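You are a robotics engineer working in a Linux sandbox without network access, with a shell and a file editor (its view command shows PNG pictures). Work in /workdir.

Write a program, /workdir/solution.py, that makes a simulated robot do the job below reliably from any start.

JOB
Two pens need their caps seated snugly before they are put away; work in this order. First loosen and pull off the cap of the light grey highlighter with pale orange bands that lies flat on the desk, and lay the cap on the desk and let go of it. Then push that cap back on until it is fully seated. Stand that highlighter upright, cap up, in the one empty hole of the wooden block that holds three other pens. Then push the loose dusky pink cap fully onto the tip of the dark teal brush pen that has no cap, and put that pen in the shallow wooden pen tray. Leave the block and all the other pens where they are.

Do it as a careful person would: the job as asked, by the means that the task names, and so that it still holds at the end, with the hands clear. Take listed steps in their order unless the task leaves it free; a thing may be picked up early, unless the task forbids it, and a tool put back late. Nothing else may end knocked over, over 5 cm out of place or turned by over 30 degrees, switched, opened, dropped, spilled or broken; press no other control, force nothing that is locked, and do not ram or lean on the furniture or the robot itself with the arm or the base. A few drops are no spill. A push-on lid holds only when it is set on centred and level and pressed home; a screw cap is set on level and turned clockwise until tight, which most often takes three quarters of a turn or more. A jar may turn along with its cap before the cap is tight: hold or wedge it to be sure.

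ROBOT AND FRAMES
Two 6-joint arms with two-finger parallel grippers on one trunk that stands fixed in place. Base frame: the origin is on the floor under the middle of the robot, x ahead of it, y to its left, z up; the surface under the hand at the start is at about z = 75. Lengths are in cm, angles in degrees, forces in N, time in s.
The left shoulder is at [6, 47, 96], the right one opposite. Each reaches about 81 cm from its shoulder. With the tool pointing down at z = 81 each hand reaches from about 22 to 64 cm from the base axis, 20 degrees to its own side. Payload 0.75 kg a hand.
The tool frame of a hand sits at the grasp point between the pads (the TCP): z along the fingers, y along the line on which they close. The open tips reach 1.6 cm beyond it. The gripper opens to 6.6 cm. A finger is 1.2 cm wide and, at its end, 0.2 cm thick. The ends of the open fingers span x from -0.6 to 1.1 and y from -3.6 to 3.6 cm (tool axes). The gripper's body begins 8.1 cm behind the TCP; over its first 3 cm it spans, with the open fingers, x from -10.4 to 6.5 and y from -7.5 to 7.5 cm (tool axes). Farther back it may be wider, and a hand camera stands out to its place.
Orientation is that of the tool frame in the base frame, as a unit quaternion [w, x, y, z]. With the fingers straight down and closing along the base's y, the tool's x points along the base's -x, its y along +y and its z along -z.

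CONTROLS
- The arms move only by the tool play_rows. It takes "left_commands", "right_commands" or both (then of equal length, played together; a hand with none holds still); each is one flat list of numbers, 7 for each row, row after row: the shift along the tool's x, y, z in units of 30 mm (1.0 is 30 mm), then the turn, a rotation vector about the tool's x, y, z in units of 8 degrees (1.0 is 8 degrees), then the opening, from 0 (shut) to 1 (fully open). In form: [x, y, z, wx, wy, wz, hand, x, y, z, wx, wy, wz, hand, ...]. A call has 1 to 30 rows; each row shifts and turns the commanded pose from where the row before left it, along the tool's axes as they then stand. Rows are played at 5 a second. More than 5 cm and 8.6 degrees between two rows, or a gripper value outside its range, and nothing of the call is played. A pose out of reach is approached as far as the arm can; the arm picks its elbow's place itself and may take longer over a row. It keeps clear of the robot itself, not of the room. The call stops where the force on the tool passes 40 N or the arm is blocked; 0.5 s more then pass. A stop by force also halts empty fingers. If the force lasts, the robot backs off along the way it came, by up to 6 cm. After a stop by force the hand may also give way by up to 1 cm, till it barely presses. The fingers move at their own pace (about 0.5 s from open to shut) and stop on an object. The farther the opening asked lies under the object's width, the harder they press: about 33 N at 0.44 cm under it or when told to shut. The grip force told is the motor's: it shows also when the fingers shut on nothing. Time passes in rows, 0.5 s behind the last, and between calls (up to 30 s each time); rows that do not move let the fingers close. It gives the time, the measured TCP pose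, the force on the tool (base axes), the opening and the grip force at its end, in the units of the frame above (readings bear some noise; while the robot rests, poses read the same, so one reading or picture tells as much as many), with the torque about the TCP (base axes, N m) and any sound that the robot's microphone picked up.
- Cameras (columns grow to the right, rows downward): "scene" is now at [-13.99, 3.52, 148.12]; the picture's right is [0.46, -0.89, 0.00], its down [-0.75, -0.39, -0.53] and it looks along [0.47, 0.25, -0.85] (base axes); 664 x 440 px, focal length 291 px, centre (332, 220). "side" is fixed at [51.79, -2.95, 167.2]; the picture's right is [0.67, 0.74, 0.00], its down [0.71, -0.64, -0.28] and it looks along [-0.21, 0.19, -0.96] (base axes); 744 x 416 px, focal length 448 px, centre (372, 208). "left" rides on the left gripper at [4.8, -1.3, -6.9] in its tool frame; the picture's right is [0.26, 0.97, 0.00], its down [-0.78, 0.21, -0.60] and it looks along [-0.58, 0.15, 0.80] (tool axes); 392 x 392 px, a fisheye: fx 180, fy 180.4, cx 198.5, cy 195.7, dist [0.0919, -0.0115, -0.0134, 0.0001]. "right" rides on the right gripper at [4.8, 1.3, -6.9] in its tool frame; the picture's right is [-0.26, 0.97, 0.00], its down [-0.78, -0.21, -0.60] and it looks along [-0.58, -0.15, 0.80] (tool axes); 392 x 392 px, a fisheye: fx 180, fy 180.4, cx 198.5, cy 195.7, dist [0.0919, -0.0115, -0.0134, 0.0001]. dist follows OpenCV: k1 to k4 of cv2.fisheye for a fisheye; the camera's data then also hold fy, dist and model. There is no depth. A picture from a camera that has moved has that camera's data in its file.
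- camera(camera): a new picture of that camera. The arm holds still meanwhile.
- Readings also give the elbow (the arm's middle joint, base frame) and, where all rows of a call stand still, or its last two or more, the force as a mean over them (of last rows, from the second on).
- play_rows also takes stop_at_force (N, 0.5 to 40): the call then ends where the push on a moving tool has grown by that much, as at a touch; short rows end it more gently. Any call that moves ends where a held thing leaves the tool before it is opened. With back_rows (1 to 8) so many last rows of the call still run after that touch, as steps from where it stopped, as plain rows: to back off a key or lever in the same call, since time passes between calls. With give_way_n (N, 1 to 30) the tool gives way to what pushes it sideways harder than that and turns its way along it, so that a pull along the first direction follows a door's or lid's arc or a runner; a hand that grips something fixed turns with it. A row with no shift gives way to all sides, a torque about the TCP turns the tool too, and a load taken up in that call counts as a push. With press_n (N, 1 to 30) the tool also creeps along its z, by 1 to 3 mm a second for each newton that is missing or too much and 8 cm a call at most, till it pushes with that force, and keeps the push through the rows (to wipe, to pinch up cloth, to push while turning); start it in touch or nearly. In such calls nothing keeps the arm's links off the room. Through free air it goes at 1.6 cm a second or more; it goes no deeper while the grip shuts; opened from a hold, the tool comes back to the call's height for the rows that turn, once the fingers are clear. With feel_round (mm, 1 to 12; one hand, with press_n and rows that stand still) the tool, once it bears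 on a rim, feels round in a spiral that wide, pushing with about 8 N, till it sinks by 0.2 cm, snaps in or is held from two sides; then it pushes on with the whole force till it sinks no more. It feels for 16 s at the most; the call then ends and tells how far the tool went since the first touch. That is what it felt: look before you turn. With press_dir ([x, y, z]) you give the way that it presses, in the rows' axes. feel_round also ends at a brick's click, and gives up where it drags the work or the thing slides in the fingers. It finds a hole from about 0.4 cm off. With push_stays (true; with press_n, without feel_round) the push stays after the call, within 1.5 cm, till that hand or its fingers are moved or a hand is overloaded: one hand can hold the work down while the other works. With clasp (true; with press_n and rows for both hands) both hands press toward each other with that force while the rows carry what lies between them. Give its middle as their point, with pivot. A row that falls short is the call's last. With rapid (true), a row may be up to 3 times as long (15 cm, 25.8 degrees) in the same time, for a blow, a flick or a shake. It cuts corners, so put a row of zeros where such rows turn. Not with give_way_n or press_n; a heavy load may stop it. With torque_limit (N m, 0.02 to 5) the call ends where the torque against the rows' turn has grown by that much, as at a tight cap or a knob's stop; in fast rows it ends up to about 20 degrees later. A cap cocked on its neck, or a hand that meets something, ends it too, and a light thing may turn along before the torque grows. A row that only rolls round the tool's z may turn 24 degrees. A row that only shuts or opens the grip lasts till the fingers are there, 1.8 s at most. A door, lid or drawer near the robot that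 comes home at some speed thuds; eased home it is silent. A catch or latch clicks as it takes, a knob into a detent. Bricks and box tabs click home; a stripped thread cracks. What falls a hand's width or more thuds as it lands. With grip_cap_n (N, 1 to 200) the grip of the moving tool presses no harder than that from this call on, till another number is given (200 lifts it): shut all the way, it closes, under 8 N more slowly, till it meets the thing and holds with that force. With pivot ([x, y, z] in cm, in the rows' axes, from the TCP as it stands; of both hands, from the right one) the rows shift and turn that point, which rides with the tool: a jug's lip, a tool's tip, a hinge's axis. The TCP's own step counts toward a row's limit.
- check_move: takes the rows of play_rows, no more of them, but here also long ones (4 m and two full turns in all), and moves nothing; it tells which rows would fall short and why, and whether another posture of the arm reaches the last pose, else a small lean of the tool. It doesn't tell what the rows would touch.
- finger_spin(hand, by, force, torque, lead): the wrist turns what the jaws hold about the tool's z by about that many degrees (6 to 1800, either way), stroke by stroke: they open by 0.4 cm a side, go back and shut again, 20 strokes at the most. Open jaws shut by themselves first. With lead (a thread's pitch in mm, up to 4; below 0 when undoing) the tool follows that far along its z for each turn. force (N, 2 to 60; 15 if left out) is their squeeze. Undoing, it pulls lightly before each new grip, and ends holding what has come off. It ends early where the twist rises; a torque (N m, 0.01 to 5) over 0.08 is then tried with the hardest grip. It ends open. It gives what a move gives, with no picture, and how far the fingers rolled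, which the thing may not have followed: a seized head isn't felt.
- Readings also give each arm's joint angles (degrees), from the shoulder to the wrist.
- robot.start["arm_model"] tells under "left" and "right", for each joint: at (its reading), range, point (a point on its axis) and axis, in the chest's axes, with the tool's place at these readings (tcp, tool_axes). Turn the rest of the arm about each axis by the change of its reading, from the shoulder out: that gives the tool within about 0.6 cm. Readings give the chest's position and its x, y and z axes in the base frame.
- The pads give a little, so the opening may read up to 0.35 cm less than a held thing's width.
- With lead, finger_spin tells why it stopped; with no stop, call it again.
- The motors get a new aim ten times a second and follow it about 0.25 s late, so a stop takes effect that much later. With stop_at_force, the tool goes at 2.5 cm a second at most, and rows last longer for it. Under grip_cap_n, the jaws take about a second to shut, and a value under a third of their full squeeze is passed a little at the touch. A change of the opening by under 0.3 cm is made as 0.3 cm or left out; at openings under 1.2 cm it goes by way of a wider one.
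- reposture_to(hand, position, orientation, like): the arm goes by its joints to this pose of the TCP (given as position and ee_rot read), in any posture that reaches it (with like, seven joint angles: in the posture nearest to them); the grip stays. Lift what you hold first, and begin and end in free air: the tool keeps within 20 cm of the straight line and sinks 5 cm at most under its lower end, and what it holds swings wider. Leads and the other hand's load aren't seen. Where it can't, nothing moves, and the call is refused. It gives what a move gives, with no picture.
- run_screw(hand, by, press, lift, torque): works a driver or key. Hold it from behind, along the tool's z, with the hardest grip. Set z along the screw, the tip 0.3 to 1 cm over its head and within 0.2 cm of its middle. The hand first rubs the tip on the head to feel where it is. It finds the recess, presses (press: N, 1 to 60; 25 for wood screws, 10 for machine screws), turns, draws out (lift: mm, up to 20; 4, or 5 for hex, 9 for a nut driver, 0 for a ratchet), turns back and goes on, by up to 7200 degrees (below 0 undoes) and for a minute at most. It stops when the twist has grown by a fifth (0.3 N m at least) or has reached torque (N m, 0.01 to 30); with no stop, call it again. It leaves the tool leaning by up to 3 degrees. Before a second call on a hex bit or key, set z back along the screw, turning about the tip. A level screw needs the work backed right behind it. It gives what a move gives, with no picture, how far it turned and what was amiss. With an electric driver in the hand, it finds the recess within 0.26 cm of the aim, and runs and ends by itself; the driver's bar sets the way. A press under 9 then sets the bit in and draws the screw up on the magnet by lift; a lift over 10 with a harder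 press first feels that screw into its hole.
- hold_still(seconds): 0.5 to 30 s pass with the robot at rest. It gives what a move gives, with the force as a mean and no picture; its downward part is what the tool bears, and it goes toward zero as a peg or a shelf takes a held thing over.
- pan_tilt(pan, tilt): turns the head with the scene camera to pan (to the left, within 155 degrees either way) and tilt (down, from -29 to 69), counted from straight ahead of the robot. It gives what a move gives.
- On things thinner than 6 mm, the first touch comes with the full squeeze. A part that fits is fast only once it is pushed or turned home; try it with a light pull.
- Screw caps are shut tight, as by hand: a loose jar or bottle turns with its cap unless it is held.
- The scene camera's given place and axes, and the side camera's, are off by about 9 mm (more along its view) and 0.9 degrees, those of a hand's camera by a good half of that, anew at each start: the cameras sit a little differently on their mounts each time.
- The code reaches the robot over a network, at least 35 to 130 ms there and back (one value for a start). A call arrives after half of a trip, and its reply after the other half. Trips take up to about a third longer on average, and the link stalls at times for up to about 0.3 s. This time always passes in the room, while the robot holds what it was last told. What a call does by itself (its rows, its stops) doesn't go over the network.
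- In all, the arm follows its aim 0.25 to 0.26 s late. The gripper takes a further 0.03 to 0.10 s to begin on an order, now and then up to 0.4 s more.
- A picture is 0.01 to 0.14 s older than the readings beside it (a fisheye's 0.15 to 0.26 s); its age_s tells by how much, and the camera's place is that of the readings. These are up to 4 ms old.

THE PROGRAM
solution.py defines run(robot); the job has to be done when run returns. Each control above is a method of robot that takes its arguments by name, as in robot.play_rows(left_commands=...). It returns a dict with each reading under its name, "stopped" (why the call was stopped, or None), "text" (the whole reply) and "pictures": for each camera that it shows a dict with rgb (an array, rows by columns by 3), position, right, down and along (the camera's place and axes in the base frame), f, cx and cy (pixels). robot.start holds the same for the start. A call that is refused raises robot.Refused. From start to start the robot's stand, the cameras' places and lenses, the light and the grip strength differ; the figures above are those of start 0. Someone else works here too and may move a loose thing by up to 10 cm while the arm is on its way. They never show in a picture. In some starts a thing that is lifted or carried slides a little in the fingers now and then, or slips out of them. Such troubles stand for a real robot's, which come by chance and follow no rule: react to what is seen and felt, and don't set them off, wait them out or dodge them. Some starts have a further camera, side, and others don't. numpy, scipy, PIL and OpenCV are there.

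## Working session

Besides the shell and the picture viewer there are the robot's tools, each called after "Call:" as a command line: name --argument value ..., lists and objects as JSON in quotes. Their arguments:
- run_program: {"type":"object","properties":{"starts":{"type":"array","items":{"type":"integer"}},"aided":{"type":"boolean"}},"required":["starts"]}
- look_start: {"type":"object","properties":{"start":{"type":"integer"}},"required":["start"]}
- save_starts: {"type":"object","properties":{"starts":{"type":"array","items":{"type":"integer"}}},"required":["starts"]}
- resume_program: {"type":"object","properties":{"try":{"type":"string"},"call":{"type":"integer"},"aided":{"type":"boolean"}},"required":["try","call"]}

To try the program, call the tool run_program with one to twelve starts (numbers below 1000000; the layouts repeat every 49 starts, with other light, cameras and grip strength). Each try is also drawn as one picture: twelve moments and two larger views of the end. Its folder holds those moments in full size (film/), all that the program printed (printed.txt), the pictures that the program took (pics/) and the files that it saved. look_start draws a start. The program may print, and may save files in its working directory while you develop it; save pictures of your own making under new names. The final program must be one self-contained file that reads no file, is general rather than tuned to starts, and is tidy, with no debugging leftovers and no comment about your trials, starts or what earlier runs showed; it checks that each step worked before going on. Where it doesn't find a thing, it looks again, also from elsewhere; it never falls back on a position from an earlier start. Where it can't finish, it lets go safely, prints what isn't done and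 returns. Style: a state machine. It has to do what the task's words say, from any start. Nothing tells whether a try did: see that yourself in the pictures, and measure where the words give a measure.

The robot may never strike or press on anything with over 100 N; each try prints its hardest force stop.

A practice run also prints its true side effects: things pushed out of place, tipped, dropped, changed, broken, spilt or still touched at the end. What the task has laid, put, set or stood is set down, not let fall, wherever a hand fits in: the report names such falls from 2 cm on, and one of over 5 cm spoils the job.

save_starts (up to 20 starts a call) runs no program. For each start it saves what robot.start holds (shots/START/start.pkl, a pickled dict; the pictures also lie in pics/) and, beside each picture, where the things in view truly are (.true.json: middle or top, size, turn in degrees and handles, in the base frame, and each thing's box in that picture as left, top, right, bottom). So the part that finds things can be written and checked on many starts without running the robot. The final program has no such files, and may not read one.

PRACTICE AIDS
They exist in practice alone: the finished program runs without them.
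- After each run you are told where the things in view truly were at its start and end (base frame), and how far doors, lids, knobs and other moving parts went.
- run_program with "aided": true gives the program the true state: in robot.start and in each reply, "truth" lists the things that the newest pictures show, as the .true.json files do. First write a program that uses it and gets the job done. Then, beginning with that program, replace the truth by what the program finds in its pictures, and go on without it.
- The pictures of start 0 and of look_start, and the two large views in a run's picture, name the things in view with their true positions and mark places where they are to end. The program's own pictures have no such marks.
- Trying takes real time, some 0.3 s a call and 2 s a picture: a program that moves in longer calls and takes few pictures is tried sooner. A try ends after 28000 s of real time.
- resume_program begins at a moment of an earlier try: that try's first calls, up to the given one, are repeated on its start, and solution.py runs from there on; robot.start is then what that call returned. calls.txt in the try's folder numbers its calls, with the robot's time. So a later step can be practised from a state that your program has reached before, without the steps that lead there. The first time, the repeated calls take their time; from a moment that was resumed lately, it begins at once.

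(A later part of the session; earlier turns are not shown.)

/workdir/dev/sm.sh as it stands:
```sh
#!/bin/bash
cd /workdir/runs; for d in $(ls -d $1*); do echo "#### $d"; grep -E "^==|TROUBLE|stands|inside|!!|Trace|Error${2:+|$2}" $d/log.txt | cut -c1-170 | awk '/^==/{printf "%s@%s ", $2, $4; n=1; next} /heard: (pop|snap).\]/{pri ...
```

```bash
cd /workdir/dev; cat p_cap.py; cat p_put.py; cat p_job.py; cat x_stress.py
```

```text
# ---------------------------------------------------------------- pulling a cap off and pushing it on

Stance = namedtuple("Stance", "worth roll pose balls")
AT_MOUTH = (0.25, 0.25, 0.25, 0, 3, 3)
DEPTH_DOUBT = 0.6  # cm by which one camera alone may misjudge a pen's distance


class Capping:
    """One hand holds a pen and the other its cap, face to face over the desk."""

    def __init__(self, hands, pen, pen_arm):
        self.hands, self.rig, self.pen, self.cap = hands, hands.rig, pen, pen.cap
        self.pen_arm, self.cap_arm = pen_arm, hands.rig.other(pen_arm)
        self.mouth = mouth_shape(self.cap.pieces)
        self.lead = np.zeros(3)  # how far beside the pen's axis the mouth is aimed, in the pen's frame

    def poses(self):
        return self.pen_arm.hand * self.pen.hold, self.cap_arm.hand * self.cap.hold

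    def misfit(self):
        """The cap's mouth against the pen's shoulder: cm along the pen, cm aside, degrees of tilt."""
        pen, cap = self.poses()
        mouth = pen.local(cap.p) - self.lead
        return mouth[0], norm(mouth[1:]), angle_between(pen.R[:, 0], cap.R[:, 0])

    def joined(self):
        """Whether the cap in the one hand may be over the tip in the other."""
        if self.cap_arm.load is not self.cap:
            return False
        gap, aside, _ = self.misfit()
        return -6 < gap < self.pen.tip_length + 1 and aside < 3

    def hand_over(self):
        """A pen that has left its fingers may hang in the cap, and so counts as the load of the cap's hand."""
        pen = self.pen
        pen.hold, pen.first_hold, pen.capped, pen.in_doubt = self.cap.hold, self.cap.first_hold, True, True
        self.pen_arm.load, self.cap_arm.load = None, pen

    def stances(self, arm, frame, clearance):
        """The ways in which an arm can hold its part on an axis, rated by ease, room and the bare desk behind."""
        hold = self.pen.hold if arm is self.pen_arm else self.cap.hold
        for roll in range(-60, 61, 15):
            pose = rolled(frame, roll)
            hand = pose * hold.inverse()
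            q = arm.chain.posture(hand)
            margin = arm.chain.margin(q)
            if margin < 3:
                continue
            balls, eye = arm.balls(q, 2.0, loaded=False), (hand * arm.mount).p
            rays = frame.point(np.outer((-2, 1, 4, 7), EX)) - eye
            backdrop = np.minimum(clearance(eye + rays * (DESK - eye[2]) / rays[:, 2:]), 3).mean()
            room = min(self.rig.room(balls), 3.8)
            if height(balls) > 3.5 and room > 1.8:
                yield Stance(2.4 * min(margin, 20) + 0.3 * margin + 6 * backdrop + 4 * room, roll, pose, balls)

    def plan(self):
        """Poses of pen and cap, joined, that both arms reach well and that their cameras see from two sides."""
        clearance, best = self.hands.desk.clearance(), (-np.inf, None, None)
        for x, y, turn in product((35, 38, 41), range(-20, 5, 6), range(-20, 21, 10)):
            frame = level((x, y, DESK + 9), 90 * self.cap_arm.outward[1] + turn)
            for pen, cap in product(*(self.stances(arm, frame, clearance) for arm in (self.pen_arm, self.cap_arm))):
                askew = abs(abs(pen.roll - cap.roll) - 90)
                worth = pen.worth + cap.worth + min(clearance(frame.p[None])[0], 8) - 0.15 * askew + self.hands.whim()
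                if askew < 20 and worth > best[0] and ball_gap(pen.balls, cap.balls) > 1.2:
                    best = (worth, pen.pose, cap.pose)
        if best[1] is None:
            raise Trouble("there is no room for both hands to work")
        return best[1:]

    def shows_cap(self):
        """Whether the camera of the pen's hand shows the cap on the pen."""
        look = Look(self.rig, self.pen_arm)
        view, pose = look.views[self.pen_arm], look.loads[self.pen_arm].place()
        bare, capped = (view.climb(self.pen.forms[form][1], pose, IN_HAND)[0] for form in (False, True))
        return capped > bare - 0.12

    def clasp(self):
        """The empty hand takes hold of the cap that is on the pen."""
        rig, arm, pen, cap = self.rig, self.cap_arm, self.pen, self.cap
        cap.hold = hold_for(cap.grasp.places[0], cap.grasp.facing, 28)
        pen_pose, cap_pose = self.plan()
        rig.travel(self.pen_arm, pen_pose * pen.hold.inverse())
        if not self.shows_cap():
            pen.capped, pen.in_doubt = False, True
            raise Trouble(f"the {cap.name} has come off the pen")
        rig.grip(arm, 5.0)
        rig.travel(arm, cap_pose.shifted(7 * cap_pose.R[:, 2]) * cap.hold.inverse())
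        for above, width, slack in ((3, 4.5, FAR), (1.2, 3.0, NEAR), (-0.15, 3.0, NEAR), (-0.15, 2.2, NEAR)):
            look = Look(rig, self.pen_arm, arm)
            look.see_load(self.pen_arm)
            look.see(arm, pen.shape, look.loads[self.pen_arm], slack, 0.35, pen.name)
            look.keep()
            seat = upright(self.poses()[0], cap_pose.R[:, 2])
            rig.grip(arm, width)
            rig.move({arm: seat.shifted(above * seat.R[:, 2]) * cap.hold.inverse()}, 0.12, 2)
        rig.grip(arm, 0)
        if not arm.pinches:
            raise Trouble(f"the fingers missed the {cap.name}")
        cap.hold = cap.first_hold = centred(arm.hand.inverse() * self.poses()[0])
        arm.load, pen.capped, pen.in_doubt = cap, False, True

    def look(self, slack):
        """Each camera looks at what its hand holds, and the cap's also at the pen. Gives what shows of the cap, too."""
        pen_arm, cap_arm = self.pen_arm, self.cap_arm
        look, (pen, cap) = Look(self.rig, pen_arm, cap_arm), self.pen.with_cap_at(self.misfit()[0])
        look.see_load(pen_arm, pen)
        look.see_load(cap_arm, cap)
        look.see(cap_arm, pen, look.loads[pen_arm], slack, 0.25, self.pen.name)
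        return look, cap

    def gauge(self):
        """Finds a cap that sits deep in its fingers, by seeking its mouth along its own camera's line of sight."""
        look, cap = self.look(NEAR)[0], self.cap
        look.keep()
        thought, way = self.poses()[1], unit(self.cap_arm.mount.p - cap.hold.p)
        view, ray = look.views[self.pen_arm], self.cap_arm.hand.R @ way
        score, seen = best_of(view.climb(self.mouth, thought.shifted(by * ray), AT_MOUTH, seeds=300)
                              for by in (0, 0.6, 1.2, 1.8, 2.4))
        deeper = (seen.p - thought.p) @ ray - DEPTH_DOUBT
        if score > 0.45 and deeper > 0:
            cap.hold, cap.first_hold = cap.hold.shifted(deeper * way), cap.first_hold.shifted(deeper * way)

    def observe(self, slack=NEAR, close=True):
        """Both cameras look at both things. Gives the misfit, and whether both cameras saw it."""
        look, cap = self.look(slack)
        arm, body = self.pen_arm, look.loads[self.cap_arm]
        if close:
            at_mouth = self.misfit()[0] > self.pen.tip[-1][0] and look.see(arm, self.mouth, body, slack, 0.45)
            look.see(arm, cap, body, AT_MOUTH if at_mouth else slack, 0.3)
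        look.keep()
        shows = max(look.views[arm].rate(shape, body.place()) for shape in (cap, self.mouth))
        return *self.misfit(), close and shows > 0.25

    def align(self, gap, free=True):
        """Brings pen and cap into line, the mouth so far from the shoulder. The arm that is more at ease moves."""
        pen, cap = self.poses()
        seat = pen.shifted(pen.R @ (gap * EX + self.lead))
        arm = max(self.rig.arms, key=lambda arm: arm.chain.margin(arm.q))
        own, other = (cap, seat) if arm is self.cap_arm else (seat, cap)
        goal = arm.hand.turned(turning(own.R[:, 0], other.R[:, 0]), own.p).shifted(other.p - own.p)
        self.rig.move({arm: goal}, 0.1, 3, free)

    def draw_apart(self, stays=None):
        """Draws the cap straight off the tip, starting from poses of the hands."""
        goals = dict(stays or {arm: arm.hand for arm in self.rig.arms})
        goals[self.cap_arm] = goals[self.cap_arm].shifted(self.poses()[0].R[:, 0] * (self.pen.tip_length + 2.5))
        self.rig.move(goals, free=False)

    def pull_off(self):
        rig, axis = self.rig, self.poses()[0].R[:, 0]
        stays = {arm: arm.hand for arm in rig.arms}
        parted = rig.squeeze({self.pen_arm: -axis, self.cap_arm: axis}, np.arange(2, 21.0),
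                             lambda: "pop" in rig.sounds or self.misfit()[0] > 1.2)
        if not parted:
            self.let_go()
            raise Trouble(f"the {self.cap.name} does not come off")
        self.draw_apart(stays)
        if self.observe(close=False)[0] < self.pen.tip_length:
            raise Trouble(f"the {self.cap.name} is not clear of the pen")
        self.pen.in_doubt = False

    def meet(self):
        """Brings pen and cap face to face, the cap a little drawn back, so that its camera sees more of the pen."""
        pen_pose, cap_pose = self.plan()
        goals = {self.pen_arm: pen_pose * self.pen.hold.inverse(), self.cap_arm: cap_pose * self.cap.hold.inverse()}
        mover = max(goals, key=lambda arm: arm.chain.margin(arm.chain.posture(goals[arm])))
        apart = cap_pose.R @ [self.pen.tip_length + 2, 0, 3]
        goals[mover] = goals[mover].shifted(apart if mover is self.cap_arm else -apart)
        for arm in (self.rig.other(mover), mover):
            self.rig.travel(arm, goals[arm])
        self.observe(FAR, False)

    def aim_off(self):
        """Where the rim has caught on one side of the tip, the next push is aimed a little to the other."""
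        pen, cap = self.poses()
        self.lead = 0.5 * self.lead - 0.07 * unit(pen.local(cap.p) * [0, 1, 1])

    def thread(self):
        """Slides the cap over the tip by sight: on while they are in line, back where the rim catches."""
        wanted = clear = self.pen.tip_length + 0.7
        over_nib = self.pen.tip[-1][0] + 0.3
        self.pen.in_doubt, from_both_sides = True, False
        for _ in range(36):
            self.align(wanted, free=wanted >= over_nib)
            if wanted == clear and not from_both_sides:
                self.gauge()
            gap, aside, tilt, from_both_sides = self.observe()
            if gap < over_nib - 0.7:
                self.lead = np.zeros(3)
            elif wanted < over_nib - 0.7:
                self.aim_off()
            if gap < (0.7 if wanted > 0.1 else 1.05) and aside < 0.25:
                return
            if aside > 0.4:
                wanted = clear
            elif aside > 0.2 or gap > wanted + 0.45:
                wanted = min(gap + 0.5, clear)
            elif tilt < 2.5 and wanted > over_nib + 0.15:
                wanted = over_nib if aside < 0.17 and from_both_sides else wanted
            elif tilt < 2.5 and (wanted < over_nib or aside < 0.12 and from_both_sides):
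                wanted = max(min(wanted, gap) - 1.2, 0.1)
        raise Trouble(f"the {self.cap.name} does not go over the tip")

    def press(self):
        """Pushes the cap home till it snaps, and leaves it on the pen."""
        rig = self.rig
        for _ in range(3):
            axis = self.poses()[0].R[:, 0]
            ended = rig.squeeze({self.pen_arm: axis, self.cap_arm: -axis}, np.arange(4, 27.0, 2),
                                lambda: "snap" in rig.sounds or self.misfit()[0] < -1.6)
            rig.play({arm: [arm.rest(arm.q)] * 2 for arm in rig.arms})
            snapped = "snap" in rig.sounds
            if ended and not snapped:
                raise Trouble(f"the {self.cap.name} has gone past the tip")
            if self.observe()[0] < 0.4 and snapped:
                self.let_go()
                self.pen.in_doubt = False
                return
            self.align(0.3, free=False)
        raise Trouble(f"the {self.cap.name} does not snap on")

    def let_go(self):
        """The cap stays on the pen, and its hand withdraws."""
        arm, away = self.cap_arm, self.poses()[1].R @ [0.4, 0, 1]
        arm.load, self.pen.capped = None, True
        self.rig.play({arm: [arm.rest(arm.q)] * 2 for arm in self.rig.arms})
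        self.rig.grip(arm, 3.5)
        self.rig.move({arm: arm.hand.shifted(6 * away)}, free=False)


# ---------------------------------------------------------------- putting the pens away

STANDING_GRASP = Grasp((-2.0,), -1, (28, 22))
BLOCK_FAR, BLOCK_NEAR = (1.8, 1.8, 1.2, 3, 3, 5), (0.5, 0.5, 0.5, 2, 2, 2)
TRAY_FAR, TRAY_NEAR = (1.6, 1.0, 0.3, 2, 2, 3), (0.5, 0.5, 0.2, 2, 2, 2)
HOLDER_SLACK = (0.5, 0.5, 0.02, 0.2, 0.2, 3)


class Standing:
    """One hand stands the highlighter in the block's empty hole while the other one's camera watches from the side."""

    def __init__(self, hands, arm):
        self.hands, self.rig, self.desk = hands, hands.rig, hands.desk
        self.pen, self.arm, self.watcher = hands.desk.marker, arm, hands.rig.other(arm)
        self.behind = None  # the direction from which the hand comes

    def pen_at(self, above):
        """The pen upright, with its foot so far over the hole's mouth."""
        return Pose(self.desk.mouth() + (above - self.pen.shape.back) * UP, turning(EX, UP))

    def hand_at(self, above, behind):
        return upright(self.pen_at(above), behind) * self.pen.hold.inverse()

    def misfit(self):
        """The pen against the hole: cm that its foot is over the mouth, cm aside at the mouth, degrees of tilt."""
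        pen, mouth = self.arm.hand * self.pen.hold, self.desk.mouth()
        foot = pen.point(self.pen.shape.back * EX)
        nearest = pen.point(max(self.pen.shape.back, pen.local(mouth)[0]) * EX)
        return foot[2] - mouth[2], norm((nearest - mouth)[:2]), angle_between(pen.R[:, 0], UP)

    def plan(self):
        def ease(behind):
            return min(self.hands.ease(self.arm, self.hand_at(above, behind), 3.6) for above in (4, 0, -HOLE_DEPTH))

        free_end = self.desk.block.pose.R[:, 0] * np.sign(self.desk.hole)
        worth, self.behind = best_of((ease(way) + 4 * way @ free_end, way) for way in map(heading, range(0, 360, 10)))
        if worth < 0:
            raise Trouble("the hole is out of reach")

    def watch(self):
        """Takes the other hand's camera to where it sees the hole across the first one's line of sight."""
        arm, best = self.watcher, (-np.inf, None)
        self.plan()
        others = np.vstack([self.arm.balls(self.arm.chain.posture(self.hand_at(above, self.behind)))
                            for above in (4, -HOLE_DEPTH)])
        for turn, spin in product((-110, -95, -80, -65, 65, 80, 95, 110), range(-60, 61, 20)):
            way = rotation(UP * rad(turn)) @ -self.behind * np.cos(rad(38)) - UP * np.sin(rad(38))
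            right = unit(np.cross(way, UP))
            axes = np.column_stack([right, np.cross(way, right), way]) @ rotation(UP * rad(spin)) @ rotation(EX * -0.4)
            goal = Pose(self.desk.mouth() + 3 * UP - 20 * way, axes) * arm.mount.inverse()
            ease = self.hands.ease(arm, goal, 6.6)
            if ease > 0:
                balls = arm.balls(arm.chain.posture(goal), 6.6)
                room = min(ball_gap(balls, others), self.rig.room(balls), 5)
< truncated lines 287-337 >
...hat the pen stands."""
        arm = self.arm
        self.rig.play({arm: [arm.rest(arm.q)]})
        arm.load, self.pen.last_place = None, self.desk.mouth()
        self.rig.grip(arm, 3.6)
        self.rig.move({arm: arm.hand.shifted(6 * self.behind + 2 * UP)}, free=False)
        if not self.stands():
            raise Trouble(f"the {self.pen.name} does not stand in the hole")

    def stands(self):
        """Whether the watching camera shows the pen in the hole, all the way down and with its cap on."""
        view, home = self.observe([self.watcher], BLOCK_NEAR).views[self.watcher], self.pen_at(-HOLE_DEPTH)
        score, pose = view.climb(self.pen.above_hole(HOLE_DEPTH), home, (0.3, 0.2, 0.2, 0, 2, 2))
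        return score > 0.4 and norm(pose.p - home.p) < 1.0


class Laying:
    """One hand lays the brush pen on the free part of the tray's floor, by sight of the rim."""

    def __init__(self, hands, arm):
        self.hands, self.rig, self.desk = hands, hands.rig, hands.desk
        self.pen, self.arm, self.tray = hands.desk.brush, arm, hands.desk.tray.pose

    def leeway(self, pose):
        """How far the pen, at a pose in the tray's frame, is from the walls at its ends and from what is beside it."""
        points = self.pen.balls(pose)[:, :2]
        beside = min(points[:, 1].min() - self.desk.lane[0], self.desk.lane[1] - points[:, 1].max())
        return TRAY_HALF[0] - np.abs(points[:, 0]).max() - 0.5 * abs(pose.R[1, 0]), beside - self.pen.shape.radius

    def plan(self):
        """A pose for the pen in the tray's frame. Lying a little aslant, it has more room at its ends."""
        middle, best = (0, self.desk.lane.mean(), TRAY_FLOOR - TRAY_RIM + self.pen.shape.radius), (-np.inf, None)
        for slant, turn in product(range(-22, 23, 2), (0, 180)):
            pose = slid(level(middle, slant + turn), -self.pen.shape.centre[0])
            ends, beside = self.leeway(pose)
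            ease = self.hands.ease(self.arm, self.tray * pose * self.pen.hold.inverse())
            if beside > 0.5 and ease > 1:
                best = best_of([best, (min(ends, beside - 0.2) + 0.01 * ease + 0.02 * self.hands.whim(), pose)])
        if best[1] is None:
            raise Trouble("the tray has no free place in reach")
        return best[1]

    def observe(self, far):
        """Looks at the rim around the free lane. From afar, the search starts at several places across the tray."""
        look, tray = Look(self.rig, self.arm), self.desk.tray
        slack, sweep = (TRAY_FAR, (0, -1.5, 1.5, -3, 3)) if far else (TRAY_NEAR, (0,))
        score, seen = best_of(look.views[self.arm].climb(tray.shape, self.tray.shifted(by * self.tray.R[:, 1]), slack)
                              for by in sweep)
        if score < 0.29:
            raise Trouble("the tray does not show where it should be")
        body = Body(self.tray, (*slack[:2], *HOLDER_SLACK[2:]))
        look.add(self.arm, tray.shape, body, seen)
        if self.arm.load:
            look.see_load(self.arm)
        look.keep()
        self.tray = body.pose
        return look

    def lay(self):
        """Comes down by sight, and lets go only where it feels the floor and not the rim."""
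        rig, arm, pen, place = self.rig, self.arm, self.pen, self.plan()

        def hand_at(above):
            return (self.tray * place).shifted(above * UP) * pen.hold.inverse()

        rig.travel(arm, hand_at(7.0), hand_at(0))
        for _ in range(2):
            for above in (4.2, 2.8, 1.8, 1.5):
                self.observe(far=above > 2)
                rig.move({arm: hand_at(above)}, 0.15, 2)
            if self.hands.lower(arm, self.tray * place) < 1.0:
                self.hands.release(arm, self.tray * place)
                return self.check()
            rig.move({arm: hand_at(7.0)}, free=False)
        raise Trouble(f"the {pen.name} does not go down into the tray")

    def check(self):
        """From above the tray: that the capped pen lies within its walls."""
        pen = self.pen
        look, body = self.observe(far=True), Body(pen.pose, (1, 1, 0.3, 0, 3, 5))
        look.see(self.arm, pen.shape, body, (1, 1, 0.3, 0, 2, 4), 0.45, pen.name)
        pen.pose = body.pose
        pen.last_place = pen.middle
        if not inside(pen.balls(pen.pose)[:, :3], self.tray, TRAY_HALF + 0.2).all():
            raise Trouble(f"the {pen.name} lies on the tray's rim")


# ---------------------------------------------------------------- the job

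class Job:
    """The state machine. Each state does one step, checks it and names the next state.

    prepare, survey, uncap, lay_cap, recap, stand, clear,
    survey, cap_brush, put_in_tray, clear,
    survey, review, inspect, clear.
    After any trouble: recover, clear, survey, and on with the first step that is not done.
    """

    STEPS = {"uncap": "pull the cap off the highlighter", "lay_cap": "lay that cap on the desk",
             "recap": "push that cap back on", "stand": "stand the highlighter in the block",
             "cap_brush": "push the pink cap onto the brush pen", "put_in_tray": "put the brush pen in the tray",
             "review": "see that the brush pen lies in the tray", "inspect": "see that the highlighter still stands"}
    TRIES = 6

    def __init__(self, robot):
        self.robot, self.desk = robot, Desk()
        self.rig = Rig(robot, self.desk.boxes())
        self.hands = Hands(self.rig, self.desk)
        self.left, self.right = self.rig.arms
        self.todo, self.failures = list(self.STEPS), Counter()
        self.troubles = (Trouble, robot.Refused, np.linalg.LinAlgError)

    def run(self):
        state = "prepare"
        while state:
            self.hands.failures = self.failures[len(self.todo)]
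            try:
                state = getattr(self, state)()
            except self.troubles as trouble:
                print(f"{state}: {trouble}")
                self.failures[len(self.todo)] += 1
                state = "recover" if self.failures[len(self.todo)] < self.TRIES else "give_up"

    def done(self, step):
        self.todo.remove(step)
        return self.todo[0] if self.todo else "clear"

    def pen(self):
        """The pen that the next step is about."""
        return self.desk.marker if "stand" in self.todo else self.desk.brush

    def is_capping(self, arm):
        """Whether an arm's load is a pen whose tip may be in the cap that the other one holds."""
        return isinstance(arm.load, Pen) and Capping(self.hands, arm.load, arm).joined()

    def views(self):
        """Views of the desk: from the head, turned this way and that, then from the hands."""
        for pan, tilt in ((5, 52), (-15, 60), (25, 60)):
            self.rig.read(self.robot.pan_tilt(pan=pan, tilt=tilt))
            picture = self.robot.camera(camera="scene")["pictures"]["scene"]
            yield View(picture, Body(camera_pose(picture)))
        for arm, y in ((self.right, -12), (self.left, 24), (self.right, 0)):
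            self.rig.grip(arm, 6.6)
            self.rig.travel(arm, Pose((36, y, 101), grasp_frame(EX, -UP, 30)))
            yield Look(self.rig, arm).views[arm]
            self.rig.park(arm)

    def prepare(self):
        """Takes the hands out of the head's sight and finds how their cameras sit."""
        start = self.robot.start
        for arm in self.rig.arms:
            self.rig.grip(arm, 6.6)
            self.rig.park(arm)
            calibrate(arm, [(start["pictures"][arm.side], start[arm.side + "_gripper_width"]),
                            (self.robot.camera(camera=arm.side)["pictures"][arm.side], arm.width)])
        return "survey"

    def survey(self):
        """Finds the block, the tray and the loose things that the next step needs."""
        desk, pen = self.desk, self.pen()
        for thing in desk.things():
            thing.pose = None
        desk.tray.known = False
        wanted = [pen] if pen.capped or pen.in_doubt else [pen, pen.cap]
        for count, view in enumerate(self.views()):
            if count == 0:
                desk.bare = TopView(view, 0).bare()
            if not desk.find_holders(view):
                continue
            self.rig.boxes = desk.boxes(filled=pen is desk.brush)
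            if all([thing.pose or desk.find(thing, view) for thing in wanted]):
                return "examine" if pen.in_doubt else self.todo[0]
        missing = [holder for holder in (desk.block, desk.tray) if not holder.known]
        missing += [thing for thing in wanted if thing.pose is None]
        raise Trouble(f"the {missing[0].name} is not to be seen")

    def examine(self):
        """Looks from close by whether a pen that left the fingers has its cap on."""
        pen = self.pen()
        self.hands.hover(pen, self.hands.any_pick(pen))
        capping = {"stand": "recap", "put_in_tray": "cap_brush"}.get(self.todo[0])
        if capping and not pen.capped:
            self.todo.insert(0, capping)
        return "clear"

    def uncap(self):
        marker = self.desk.marker
        self.hands.take(self.right, marker)
        if marker.capped:
            capping = Capping(self.hands, marker, self.right)
            capping.clasp()
            capping.pull_off()
        return self.done("uncap")

    def lay_cap(self):
        cap = self.desk.marker.cap
        self.hands.take(self.left, cap)
        self.hands.lay(self.left, (self.left, cap.grasp))
        return self.done("lay_cap")

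    def seat_cap(self, pen, arm):
        """Ends with the capped pen in an arm's hand. A cap that may be only loosely on is first taken off."""
        capping, other = Capping(self.hands, pen, arm), self.rig.other(arm)
        if not pen.capped:
            self.hands.bring_in_reach(other, pen.cap, pen.cap.grasp)
        self.hands.take(arm, pen)
        if pen.capped:
            capping.clasp()
            capping.pull_off()
        else:
            self.hands.take(other, pen.cap)
            capping.meet()
        capping.thread()
        capping.press()

    def recap(self):
        self.seat_cap(self.desk.marker, self.right)
        return self.done("recap")

    def stand(self):
        arm, standing = self.right, Standing(self.hands, self.right)
        if arm.load:
            self.rig.park(self.left)
            self.hands.lay(arm, (arm, STANDING_GRASP))
        self.hands.take(arm, self.desk.marker, STANDING_GRASP)
        standing.watch()
        standing.insert()
        standing.let_go()
        self.done("stand")
        return "clear"

    def cap_brush(self):
        self.seat_cap(self.desk.brush, self.left)
        return self.done("cap_brush")

    def put_in_tray(self):
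        self.rig.park(self.right)
        self.hands.take(self.left, self.desk.brush)
        Laying(self.hands, self.left).lay()
        self.done("put_in_tray")
        return "clear"

    def review(self):
        """Checks that the survey has shown the whole brush pen in the tray."""
        pen = self.desk.brush
        if not inside(pen.balls(pen.pose)[:, :3], self.desk.tray.pose, TRAY_HALF + [2.0, 0]).all():
            self.todo.insert(0, "put_in_tray")
            raise Trouble("the brush pen does not lie in the tray")
        return self.done("review")

    def inspect(self):
        """Looks from close by whether the highlighter stands in the block."""
        standing = Standing(self.hands, self.right)
        standing.watch()
        if not standing.stands():
            self.desk.marker.last_place = None
            if "stand" not in self.todo:
                self.todo.insert(0, "stand")
            raise Trouble("the highlighter does not stand in the block")
        self.done(self.todo[0])
        return "clear"

    def clear(self):
        """Takes the empty hands away from the things and out of the head's sight."""
        self.rig.boxes = self.desk.boxes(filled=True)
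        for arm in self.rig.arms:
            self.rig.park(arm)
        if not self.todo:
            return None
        at_hole = self.todo[0] == "inspect" or self.todo[0] == "stand" and self.desk.marker_at_hole()
        return "inspect" if at_hole else "survey"

    def recover(self):
        """Parts what the hands hold from whatever it is in, and lays it on the desk."""
        rig, hands = self.rig, self.hands
        rig.read(self.robot.hold_still(seconds=0.5))
        rig.boxes = self.desk.boxes(filled=True)
        for arm in rig.arms:
            if arm.emptied and self.is_capping(arm):
                Capping(hands, arm.load, arm).hand_over()
            elif arm.emptied:
                hands.lose(arm)
        for arm in rig.arms:
            if not arm.load:
                rig.withdraw(arm)
            elif self.is_capping(arm):
                Capping(hands, arm.load, arm).draw_apart()
            elif arm.load is self.desk.marker:
                Standing(hands, arm).lift_out()
        for arm in sorted(rig.arms, key=lambda arm: bool(arm.load)):
            if arm.load:
                hands.lay(arm)
            rig.park(arm)
        return "clear"

    def give_up(self):
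        """Lets go of what is still held, on the desk, and tells what is left."""
        with suppress(*self.troubles):
            self.recover()
        for arm in self.rig.arms:
            with suppress(*self.troubles):
                if arm.load:
                    self.hands.lay_here(arm)
                self.rig.park(arm)
        print("Not done:", "; ".join(self.STEPS[step] for step in self.todo) or "take the hands away")


def run(robot):
    Job(robot).run()

CYCLES = [0, 1.2, 0, 1.8, 0]
_recap = Job.recap
def stress(self):
    marker = self.desk.marker
    if CYCLES[0] and not self.failures[len(self.todo)]:
        say('!! deep', CYCLES[0])
        self.hands.take(self.right, marker)
        c = Capping(self.hands, marker, self.right); grip = self.rig.grip
        def deep(arm, width):
            if width == 0 and arm is self.left:
                self.rig.move({arm: arm.hand.shifted(-CYCLES[0] * c.poses()[1].R[:, 2])}, 0.12, 2)
            grip(arm, width)
        self.rig.grip = deep
        try: c.clasp()
        finally: self.rig.grip = grip
        c.pull_off()
        marker.cap.hold = marker.cap.first_hold = centred(marker.cap.hold, 0.1)
        c.meet(); c.thread(); c.press(); state = self.done('recap')
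    else:
        state = _recap(self)
    CYCLES.pop(0)
    if not CYCLES: 
        CYCLES.append(0); Job.recap = _recap
        return state
    self.failures.clear()
    self.todo[:0] = ['recap'] if CYCLES[0] else ['uncap', 'lay_cap', 'recap']
    if not CYCLES[0]:
        self.rig.park(self.left); self.hands.lay(self.right, (self.right, marker.grasp)); return 'clear'
    return 'recap'
Job.recap = stress
wrap(Capping, 'thread', lambda s, r: say('!! threaded', SPY.n))
wrap(Capping, 'aim_off', lambda s, r: say('  LEAD', SPY.n, s.lead))
wrap(Capping, 'gauge', lambda s, r: say('  GAUGE', SPY.n, round(s.cap.hold.local(PINCH)[2], 2)))
```

```bash
cd /workdir/dev; ./sm.sh 042 "GAUGE|MISFIT|stopped" | cut -c1-260 | head -150
```

```text
#### 042_start12321
prepare@0 survey@4 uncap@6 pop' 
  MISFIT [4.34 0.95 1.73 0.  ] true gap 4.79
lay_cap@56 recap@73 
  MISFIT [4.8  1.64 3.63 0.  ] true gap 5.02
  GAUGE 100 -0.04
  MISFIT [2.97 0.62 1.77 1.  ] true gap 3.1
  MISFIT [3.36 0.07 0.7  1.  ] true gap 3.28
  MISFIT [1.87 0.08 1.48 1.  ] true gap 1.88
  MISFIT [0.66 0.07 0.55 1.  ] true gap 0.58
!! threaded 115
snap 
  MISFIT [0.02 0.01 0.81 1.  ] true gap 0.08
!! deep 1.2
  TROUBLE 149 the fingers missed the highlighter's cap
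recover@149 clear@170 survey@170 recap@172 pop' 
  MISFIT [4.35 0.76 2.69 0.  ] true gap 4.78
  GAUGE 224 -0.4
  MISFIT [3.31 0.71 1.67 1.  ] true gap 3.41
  MISFIT [3.04 0.09 0.05 1.  ] true gap 3.19
  MISFIT [2.15 0.1  0.59 1.  ] true gap 2.18
  MISFIT [0.86 0.06 0.96 1.  ] true gap 0.88
  MISFIT [0.16 0.05 0.8  1.  ] true gap 0.18
!! threaded 241
snap 
  MISFIT [0.01 0.01 0.48 1.  ] true gap -0.02
clear@270 survey@271 uncap@273 pop' 
  MISFIT [4.59 0.8  3.21 0.  ] true gap 4.95
lay_cap@321 recap@338 
  MISFIT [5.49 1.97 2.43 0.  ] true gap 5.58
  GAUGE 364 -0.27
  MISFIT [2.82 0.17 3.02 1.  ] true gap 2.93
  MISFIT [3.   0.23 0.65 1.  ] true gap 3.16
  MISFIT [3.11 0.26 0.39 1.  ] true gap 3.16
  MISFIT [3.01 0.21 0.5  1.  ] true gap 3.18
  MISFIT [3.12 0.07 0.46 1.  ] true gap 3.19
  MISFIT [2.09 0.13 0.95 1.  ] true gap 2.15
  MISFIT [2.08 0.04 0.19 1.  ] true gap 2.17
  MISFIT [0.91 0.04 2.06 1.  ] true gap 1.02
  MISFIT [0.23 0.02 1.17 1.  ] true gap 0.29
!! threaded 405
snap 
  MISFIT [-0.02  0.04  1.07  1.  ] true gap -0.01
!! deep 1.8
pop' 
  MISFIT [4.7  0.48 0.56 0.  ] true gap 5.1
  MISFIT [5.89 2.28 4.39 0.  ] true gap 6.18
  GAUGE 455 -1.87
  MISFIT [2.53 2.06 1.64 1.  ] true gap 2.7
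  MISFIT [3.22 0.28 1.35 1.  ] true gap 3.06
  MISFIT [3.06 0.08 0.22 1.  ] true gap 2.96
  MISFIT [1.92 0.08 1.41 1.  ] true gap 2.04
  MISFIT [0.77 0.05 3.07 1.  ] true gap 0.8
  MISFIT [0.65 0.08 0.24 1.  ] true gap 0.75
!! threaded 475
snap 
  MISFIT [0.05 0.06 0.63 1.  ] true gap -0.05
clear@504 survey@505 uncap@507 pop' 
  MISFIT [4.56 0.72 2.1  0.  ] true gap 4.78
lay_cap@555 recap@572 
  MISFIT [5.09 2.25 2.79 0.  ] true gap 5.1
  GAUGE 601 0.17
  MISFIT [2.85 0.48 1.85 1.  ] true gap 3.0
  MISFIT [3.07 0.03 0.46 1.  ] true gap 3.08
  MISFIT [2.1  0.05 0.18 1.  ] true gap 2.08
  MISFIT [1.01 0.05 0.55 1.  ] true gap 1.08
  MISFIT [0.14 0.07 0.53 1.  ] true gap 0.17
!! threaded 618
snap 
  MISFIT [-0.01  0.05  0.79  1.  ] true gap -0.02
stand@629 
  stands 670 held 0.09 [-0.17 -0.24  0.08]
  stands 691 free 0.64 [ 0.14 -0.01  0.04]
clear@691 survey@694 cap_brush@696 
  MISFIT [6.44 2.96 0.39 0.  ] true gap 6.56
  GAUGE 743 0.08
  MISFIT [4.34 0.08 8.06 1.  ] true gap 4.27
  MISFIT [4.52 0.17 0.16 1.  ] true gap 4.59
  MISFIT [4.53 0.04 0.37 1.  ] true gap 4.56
  MISFIT [2.87 0.11 0.15 1.  ] true gap 2.94
  MISFIT [1.72 0.15 1.22 1.  ] true gap 1.84
  MISFIT [0.45 0.03 0.4  1.  ] true gap 0.54
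!! threaded 765
snap 
  MISFIT [-0.13  0.02  0.31  1.  ] true gap 0.01
put_in_tray@777 
  inside None [0.67 0.94] true [32.6, 8.3, 76.1] y108.0 t90
clear@798 survey@800 review@802 inspect@802 
  stands 806 free 0.68 [0.18 0.02 0.03]
  stands 807 free 0.67 [ 0.24 -0.03  0.05]
clear@807 
#### 042_start1234
prepare@0 survey@4 uncap@6 pop' 
  MISFIT [4.39 0.44 2.23 0.  ] true gap 4.39
lay_cap@60 recap@78 
  MISFIT [3.76 2.39 3.46 0.  ] true gap 4.3
  GAUGE 105 -0.39
  MISFIT [2.95 0.59 1.4  1.  ] true gap 3.08
  MISFIT [3.14 0.14 1.27 1.  ] true gap 3.28
  MISFIT [2.09 0.28 2.04 1.  ] true gap 2.19
  MISFIT [2.47 0.21 0.48 1.  ] true gap 2.58
  MISFIT [2.91 0.07 0.64 1.  ] true gap 2.99
  MISFIT [2.06 0.11 1.34 1.  ] true gap 2.09
  MISFIT [0.97 0.15 1.28 1.  ] true gap 0.99
  MISFIT [0.16 0.18 0.1  1.  ] true gap 0.18
!! threaded 140
snap 
  MISFIT [-0.    0.13  1.57  1.  ] true gap -0.02
!! deep 1.2
  TROUBLE 175 the fingers missed the highlighter's cap
recover@175 clear@197 survey@197 recap@199 
  !! 212 play_rows stopped in row 1 (right hand): the force on the tool passed its limit at 40 N (the readings are from after the stop); the commanded pose is now the mea
  TROUBLE 214 a move ended early: stopped in row 1 (right hand): the force on the tool passed its limit at 40 N (the readings are from after the stop); the commanded pose
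recover@214 clear@218 survey@218 recap@220 
  !! 235 play_rows stopped in row 1 (right hand): the force on the tool passed its limit at 40 N (the readings are from after the stop); the commanded pose is now the mea
  TROUBLE 237 a move ended early: stopped in row 1 (right hand): the force on the tool passed its limit at 40 N (the readings are from after the stop); the commanded pose
recover@237 clear@241 survey@241 recap@243 pop' 
  MISFIT [4.44 0.61 2.8  0.  ] true gap 4.58
  GAUGE 299 -0.56
  MISFIT [3.33 0.51 2.58 1.  ] true gap 3.38
  MISFIT [2.96 0.07 1.51 1.  ] true gap 3.08
  MISFIT [2.05 0.07 4.5  1.  ] true gap 2.09
  MISFIT [2.21 0.18 3.6  1.  ] true gap 2.28
  MISFIT [2.02 0.18 1.49 1.  ] true gap 1.99
  MISFIT [2.11 0.1  0.68 1.  ] true gap 2.18
  MISFIT [0.75 0.07 0.97 1.  ] true gap 0.98
  MISFIT [0.17 0.08 0.92 1.  ] true gap 0.48
!! threaded 329
snap 
  MISFIT [0.01 0.05 1.31 1.  ] true gap -0.03
clear@359 survey@361 uncap@363 pop' 
  MISFIT [4.27 1.04 1.3  0.  ] true gap 4.69
lay_cap@412 recap@428 
  MISFIT [3.8  2.3  3.81 0.  ] true gap 4.47
  GAUGE 459 -0.73
  MISFIT [3.16 0.89 3.68 1.  ] true gap 3.19
  MISFIT [3.11 0.04 1.35 1.  ] true gap 3.11
  MISFIT [2.12 0.14 1.37 1.  ] true gap 2.02
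  MISFIT [2.09 0.07 0.67 1.  ] true gap 2.02
  MISFIT [1.79 0.22 2.31 1.  ] true gap 1.72
  MISFIT [2.04 0.24 1.64 1.  ] true gap 1.98
  MISFIT [2.52 0.16 2.1  1.  ] true gap 2.49
  MISFIT [2.05 0.07 2.05 1.  ] true gap 2.02
  MISFIT [0.88 0.09 1.34 1.  ] true gap 0.89
  MISFIT [0.16 0.04 1.2  1.  ] true gap 0.1
!! threaded 499
snap 
  MISFIT [0.05 0.04 2.08 1.  ] true gap -0.01
!! deep 1.8
  TROUBLE 533 the fingers missed the highlighter's cap
```

```bash
cd /workdir/runs; cat ../dev/dbg.py; grep -n -B12 -A3 "passed its limit" 042_start1234/log.txt | cut -c1-260 | head -70
```

```text
import pickle, time, traceback, functools, os
np.set_printoptions(precision=2, suppress=True, linewidth=200)
LOG = open('log.txt', 'w')
def say(*a):
    print(*a, file=LOG, flush=True)
class Spy:
    def __init__(s, robot):
        s.r = robot; s.start = robot.start; s.Refused = robot.Refused; s.log = []; s.n = 0; s.last = robot.start; s.truth = {}
        s.upd(robot.start)
    def upd(s, rep):
        for t in rep.get('truth', []): s.truth[t['name']] = dict(t, call=s.n)
    def __getattr__(s, name):
        def call(**kw):
            rep = getattr(s.r, name)(**kw); s.n += 1
            if 'time' in rep: s.last = rep
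            s.upd(rep)
            if rep.get('stopped') or 'heard' in rep.get('text', ''):
                say('  !!', s.n, name, rep.get('stopped'), [l for l in rep['text'].split('\n') if 'heard' in l])
            for l in rep.get('text', '').split('\n'):
                if 'out of reach' in l: say('  !! SHORT', s.n, l.replace('out of reach, approached as far as the arm can', '')[:230])
            return rep
        return call
SPY = None
TRUE = {'highlighter': 'apricot highlighter', "highlighter's cap": 'apricot highlighter cap', 'pink cap': 'rose pen cap', 'brush pen': 'rose brush pen'}
def tru(thing):
    t = SPY.truth.get(TRUE[thing.name])
    return '' if not t or t['call'] < SPY.n - 2 else f"true {t['centre']} y{t['yaw']} t{t['tilt']}"
def fp(p): return f"{p.p} hd {np.degrees(np.arctan2(p.R[1,0],p.R[0,0])):.1f} el {np.degrees(np.arcsin(np.clip(p.R[2,0],-1,1))):.1f}"
def fhold(h):
    c = h.local(PINCH); return f"hold at {c[0]:.2f} y {c[1]:.2f} deep {c[2]:.2f} lean {np.degrees(np.arcsin(abs(h.R[2,0]))):.1f} yaw {np.degrees(np.arcsin(h.R[1,0])):.1f}"
def draw(view, sights, Z=2):
    im = cv2.resize(np.ascontiguousarray(view.rgb[..., ::-1].astype(np.uint8)), None, fx=Z, fy=Z, interpolation=cv2.INTER_CUBIC)
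    for S in sights:
        if S.view is not view: continue
        px = S.outline(S.body.place())[1]
        for p, g in zip(px, np.sqrt(S.weights / S.shape.weight)):
            a = tuple(np.round(((p + .5) * Z - .5) * 16).clip(-1e5, 1e5).astype(int).tolist())
            cv2.circle(im, a, 18, (0, int(255 * min(1, 2 * g)), int(255 * min(1, 2 - 2 * g))), -1, cv2.LINE_AA, 4)
    return im
def dump(look, tag=''):
    os.makedirs('looks', exist_ok=True)
    for arm, v in look.views.items():
        im = draw(v, look.sights); cv2.putText(im, f'{SPY.n} {arm.side} {tag}', (4, 20), 0, .7, (255, 255, 255), 2)
        cv2.imwrite(f'look_{SPY.n:03d}_{arm.side[0]}.jpg', im, [1, 88])
def wrap(cls, name, after=None, before=None):
    f = getattr(cls, name)
    @functools.wraps(f)
    def g(self, *a, **k):
        if before: before(self, *a, **k)
        r = f(self, *a, **k)
        if after: after(self, r, *a, **k)
        return r
    setattr(cls, name, g)
def _keep(look, r):
    dump(look)
    say(f'   look {SPY.n}', [round(S.view.rate(S.shape, S.body.place()), 2) for S in look.sights])
    for arm in look.hands:
        say(f'      {arm.side[0]} w {arm.width} bias', arm.bias.p, np.degrees(rotation_vector(arm.bias.R)), *((fhold(arm.load.hold), tru(arm.load)) if arm.load else ()))
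wrap(Look, 'keep', _keep)
_see = Look.see
LAST = [0]; STATE_ = ['']
wrap(View, 'climb', lambda s, r, *a, **k: LAST.__setitem__(0, r[0]))
_match = Hands.match
def match(view, thing):
    r = _match(view, thing); say(f'   SEE {SPY.n} {STATE_[0]} - {thing.name.replace(" ", "_")} match {SURE} {r[0]:.2f}'); return r
Hands.match = staticmethod(match)
def see(self, arm, shape, body, slack, least=0.0, name=None):
    try:
        r = _see(self, arm, shape, body, slack, least, name); say(f'   SEE {SPY.n} {STATE_[0]} {arm.side[0]} {(name or "-").replace(" ", "_")} {"held" if body is self.loads.get(arm) else "seen"} {least} {LAST[0]:.2f}'); return r
    except Trouble:
        S = Sight(self.views[arm], shape, body); sc = S.view.climb(shape, body.place(), slack)[0]; S.measure(body.place(), 2); self.sights.append(S); dump(self, 'FAIL'); say('   see failed', SPY.n, arm.side, name, round(sc, 2)); raise
Look.see = see
wrap(Rig, 'move', lambda s, r, goals, *a, **k: say(f'   move {SPY.n}', *(f"{arm.side[0]} err {arm.hand.point(PINCH) - g.point(PINCH)} {arm.hand.gap(g)[1]:.1f}deg at {arm.hand.point(PINCH)}" for arm, g in goals.items())))
wrap(Rig, 'travel', lambda s, r, arm, g, *o: say(f'   travel {SPY.n} {arm.side[0]} to', g.point(PINCH), 'err', arm.hand.point(PINCH) - g.point(PINCH), 'margin', round(arm.chain.margin(arm.q)), np.degrees(arm.q).round()))
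wrap(Hands, 'recognise', lambda s, r, arm, t: say('  recognised', t.name, t.capped, fp(slid(t.pose, t.shape.centre[0])), tru(t)))
wrap(Hands, 'pinch', None, lambda s, t, pick: say('  pinch', t.name, pick.arm.side, round(pick.ease, 1), fhold(pick.hold), 'roll', pick.roll))
wrap(Hands, 'free_place', lambda s, r, *a, **k: say('  place', fp(r)))
wrap(Desk, 'find', lambda s, r, t, v, near=None: say('  find', t.name, r, r and fp(slid(t.pose, t.shape.centre[0])), r and round(v.rate(t.shape, t.pose), 2), tru(t)))
wrap(Desk, 'find_block', lambda s, r, v: say('  block', s.block.known and (fp(s.block.pose), s.hole, round(v.rate(s.block.shape, s.block.pose), 2))))
wrap(Desk, 'find_tray', lambda s, r, v: say('  tray', s.tray.known and (s.lane, fp(s.tray.pose), round(v.rate(s.tray.shape, s.tray.pose), 2))))
wrap(Capping, 'plan', lambda s, r: say('  meeting', fp(r[0]), 'ups', r[0].R[:, 2], r[1].R[:, 2]))
def _obs(s, r, *a, **k):
    T = [SPY.truth.get(TRUE[t.name]) for t in (s.pen, s.cap)]
    say('  MISFIT', np.array(r), 'true gap', T[0] and T[1] and round(norm(np.subtract(T[0]['centre'], T[1]['centre'])) + s.pen.forms[False][0].centre[0] - s.cap.shape.centre[0], 2))
wrap(Capping, 'observe', _obs)
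wrap(Standing, 'plan', lambda s, r, *a, **k: say('  behind', s.behind))
def _hole(s, look, arms, slack):
    say('  HOLE', s.desk.mouth(), s.arm.load and np.array(s.misfit()), tru(s.pen))
    if len(arms) == 1:
        home = s.pen_at(-HOLE_DEPTH); shows, pose = look.views[s.watcher].climb(s.pen.above_hole(HOLE_DEPTH), home, (0.3, 0.2, 0.2, 0, 2, 2))
        say('  stands', SPY.n, 'held' if s.arm.load else 'free', round(shows, 2), home.local(pose.p))
wrap(Standing, 'observe', _hole)
wrap(Laying, 'plan', lambda s, r: say('  lane', fp(r), np.array(s.leeway(r))))
wrap(Laying, 'check', lambda s, r: say('  inside', r, np.array(s.leeway(s.tray.inverse() * s.pen.pose)), tru(s.pen)))
wrap(Laying, 'observe', lambda s, look, far: say('  TRAY', SPY.n, far, fp(s.tray), round(look.sights[0].view.rate(s.desk.tray.shape, s.tray), 2)))
wrap(Hands, 'lower', lambda s, r, arm, pose: say('  rests', arm.load.name, round(r, 2)))
REC = []
_play = Rig.play
def play(self, aims):
    before = {a: (a.q.copy(), a.aim.copy(), a.band(a.q)) for a in aims}
    try: _play(self, aims)
    finally:
        for a, p in aims.items(): REC.append(dict(n=SPY.n, side=a.side, q0=before[a][0], aim0=before[a][1], band=before[a][2], aims=np.array(p), q1=a.q.copy(), load=a.load and a.load.name, path=PATHS.get(a), t=SPY.last['time']))
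        PATHS.clear()
Rig.play = play
PATHS = {}
wrap(Rig, 'follow', None, lambda s, paths, free=True: PATHS.update({a: (np.array(p), free) for a, p in paths.items()}))
def snapshot(job):
    robot = job.robot; job.robot = job.rig.robot = None
    try: pickle.dump(job.__dict__, open(f'state_{SPY.n:03d}.pkl', 'wb'))
    except Exception as e: say('no snapshot', e)
    job.robot = job.rig.robot = robot
for _n in list(Job.STEPS) + ['prepare', 'survey', 'clear', 'examine', 'recover', 'give_up']:
    wrap(Job, _n, None, (lambda n: lambda s: STATE_.__setitem__(0, n) or say(f'== {n} call {SPY.n} t {SPY.last["time"]} cpu {time.process_time():.0f}'))(_n))
_init = Trouble.__init__
def _trouble(self, *a):
    _init(self, *a); say('  TROUBLE', SPY.n, *a)
Trouble.__init__ = _trouble
def run(robot):
    global SPY
    SPY = Spy(robot); job = Job(SPY); job.TRIES = int(DEV_TRIES)
    try: job.run()
    except Exception: say(traceback.format_exc()); print(traceback.format_exc()[-600:])
    pickle.dump(REC, open('rec.pkl', 'wb'))
    say('END', SPY.n, SPY.last['time'], job.todo)
271-  recognised highlighter True [ 38.75 -14.82  75.55] hd 118.8 el 0.0 true [38.6, -15.3, 75.6] y30.0 t90
272-  pinch highlighter right 19.7 hold at -3.50 y 0.00 deep -0.00 lean 28.0 yaw 0.0 roll 0
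273-   move 203 r err [ 0.13 -0.05  0.02] 0.1deg at [ 39.02 -15.13  79.07]
274-   SEE 204 recap r highlighter seen 0.45 0.92
275-   look 204 [0.9]
276-      r w 4.46 bias [-0.06  0.57 -0.14] [-1.17 -0.53 -0.55]
277-   move 207 r err [ 0.1  -0.1  -0.03] 0.2deg at [ 39.   -15.16  76.81]
278-   SEE 208 recap r highlighter seen 0.45 0.91
279-   look 208 [0.88]
280-      r w 2.77 bias [-0.16  0.54 -0.11] [-1.22 -0.16 -0.43]
281-   move 209 r err [ 0.04 -0.03  0.14] 0.2deg at [ 38.94 -15.08  76.69]
282-   move 210 r err [ 0.12 -0.    0.32] 0.4deg at [ 39.02 -15.05  75.77]
283:  !! 212 play_rows stopped in row 1 (right hand): the force on the tool passed its limit at 40 N (the readings are from after the stop); the commanded pose is now the measured one []
284:  TROUBLE 214 a move ended early: stopped in row 1 (right hand): the force on the tool passed its limit at 40 N (the readings are from after the stop); the commanded pose is now the measured one
285-== recover call 214 t 414.0 cpu 28
286-   move 217 r err [-0.43  0.1  -0.3 ] 1.1deg at [ 39.3  -17.04  79.95]
287-   travel 218 r to [ 29.65 -42.    98.85] err [-0.25  0.6  -0.53] margin 48 [ 12. -19. 123.   1.  78.  11.]
--
297-  recognised highlighter True [ 38.18 -14.82  75.55] hd 119.2 el 0.0 true [38.1, -15.2, 75.6] y30.0 t90
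298-  pinch highlighter right 17.2 hold at -4.20 y 0.00 deep -0.00 lean 28.0 yaw 0.0 roll 0
299-   move 226 r err [-0.22 -0.01 -0.47] 0.8deg at [ 38.45 -15.71  78.58]
300-   SEE 227 recap r highlighter seen 0.45 0.88
301-   look 227 [0.87]
302-      r w 4.48 bias [-0.07  0.5  -0.15] [-0.72 -0.24 -0.88]
303-   move 229 r err [-0.12 -0.08 -0.13] 0.5deg at [ 38.55 -15.75  76.72]
304-   SEE 230 recap r highlighter seen 0.45 0.88
305-   look 230 [0.86]
306-      r w 2.78 bias [-0.12  0.48 -0.14] [-0.72 -0.08 -0.87]
307-   move 232 r err [-0.12  0.02 -0.03] 0.3deg at [ 38.55 -15.64  76.52]
308-   move 233 r err [0.04 0.07 0.4 ] 0.3deg at [ 38.71 -15.59  75.85]
309:  !! 235 play_rows stopped in row 1 (right hand): the force on the tool passed its limit at 40 N (the readings are from after the stop); the commanded pose is now the measured one []
310:  TROUBLE 237 a move ended early: stopped in row 1 (right hand): the force on the tool passed its limit at 40 N (the readings are from after the stop); the commanded pose is now the measured one
311-== recover call 237 t 459.9 cpu 33
312-   move 240 r err [ 0.02 -0.04  0.06] 0.1deg at [ 39.55 -17.9   80.29]
313-   travel 241 r to [ 29.65 -42.    98.85] err [ 0.15 -0.   -0.17] margin 48 [ 12. -20. 122.  -0.  78.  12.]
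```

```bash
cd /workdir/runs; for d in 042_*; do echo "## $d"; grep -E "TROUBLE|!! threaded|!! deep" $d/log.txt | cut -c1-110 | tr '\n' ';'; echo; done; grep -n -B8 "fingers missed" 042_start12321/log.txt | cut -c1-240
```

```text
## 042_start12321
!! threaded 115;!! deep 1.2;  TROUBLE 149 the fingers missed the highlighter's cap;!! threaded 241;!! threaded 405;!! deep 1.8;!! threaded 475;!! threaded 618;!! threaded 765;
## 042_start1234
!! threaded 140;!! deep 1.2;  TROUBLE 175 the fingers missed the highlighter's cap;  TROUBLE 214 a move ended early: stopped in row 1 (right hand): the force on the tool passed its limit at 40 ;  TROUBLE 237 a move ended early: stopped in row 1 (right hand): the force on the tool passed its limit at 40 ;!! threaded 329;!! threaded 499;!! deep 1.8;  TROUBLE 533 the fingers missed the highlighter's cap;!! threaded 625;!! threaded 782;  TROUBLE 892 the left arm cannot reach that far;!! threaded 924;
## 042_start606060
!! threaded 125;!! deep 1.2;!! threaded 196;!! threaded 341;!! deep 1.8;!! threaded 423;!! threaded 578;  TROUBLE 623 a move ended early: stopped in row 1 (right hand): the force on the tool passed its limit at 40 ;  TROUBLE 714 the left arm cannot reach that far;!! threaded 777;
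## 042_start6174
!! threaded 126;!! deep 1.2;!! threaded 202;!! threaded 378;  TROUBLE 385 a move ended early: stopped in row 2 (left hand): the force on the tool passed its limit at 40 N;!! deep 1.8;  TROUBLE 418 the fingers missed the highlighter's cap;  TROUBLE 431 a move ended early: stopped in row 8 (right hand): the force on the tool passed its limit at 40 ;  TROUBLE 438 a move ended early: stopped in row 8 (right hand): the force on the tool passed its limit at 40 ;  TROUBLE 446 a move ended early: stopped in row 8 (right hand): the force on the tool passed its limit at 40 ;  TROUBLE 454 a move ended early: stopped in row 9 (right hand): the force on the tool passed its limit at 40 ;  TROUBLE 463 a move ended early: stopped in row 8 (right hand): the force on the tool passed its limit at 40 ;
## 042_start8128
!! threaded 164;!! deep 1.2;  TROUBLE 199 the fingers missed the highlighter's cap;!! threaded 305;!! threaded 454;!! deep 1.8;!! threaded 520;!! threaded 685;!! threaded 830;
## 042_start918273
!! threaded 129;!! deep 1.2;  TROUBLE 165 the fingers missed the highlighter's cap;!! threaded 272;!! threaded 422;!! deep 1.8;  TROUBLE 459 the fingers missed the highlighter's cap;!! threaded 575;!! threaded 716;!! threaded 900;
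193-   move 142 l err [-0.06  0.04 -0.03] 0.4deg at [ 37.57 -12.3   84.07]
194-   SEE 144 recap r highlighter held 0.25 0.63
195-   SEE 144 recap l highlighter seen 0.35 0.73
196-   look 144 [0.63, 0.72]
197-      r w 0.96 bias [-0.41 -0.34 -0.08] [ 0.73 -1.49 -1.07] hold at -3.57 y -0.02 deep 0.14 lean 28.0 yaw 0.9 true [37.8, -17.9, 84.0] y0.0 t92
198-      l w 3.0 bias [-0.51 -0.1   0.11] [-0.45 -0.13  1.12]
199-   move 147 l err [-0.    0.28 -0.42] 0.5deg at [ 37.62 -12.07  83.68]
200-   move 148 l err [-0.07 -0.06 -0.05] 0.3deg at [ 38.59 -12.1   83.03]
201:  TROUBLE 149 the fingers missed the highlighter's cap
```

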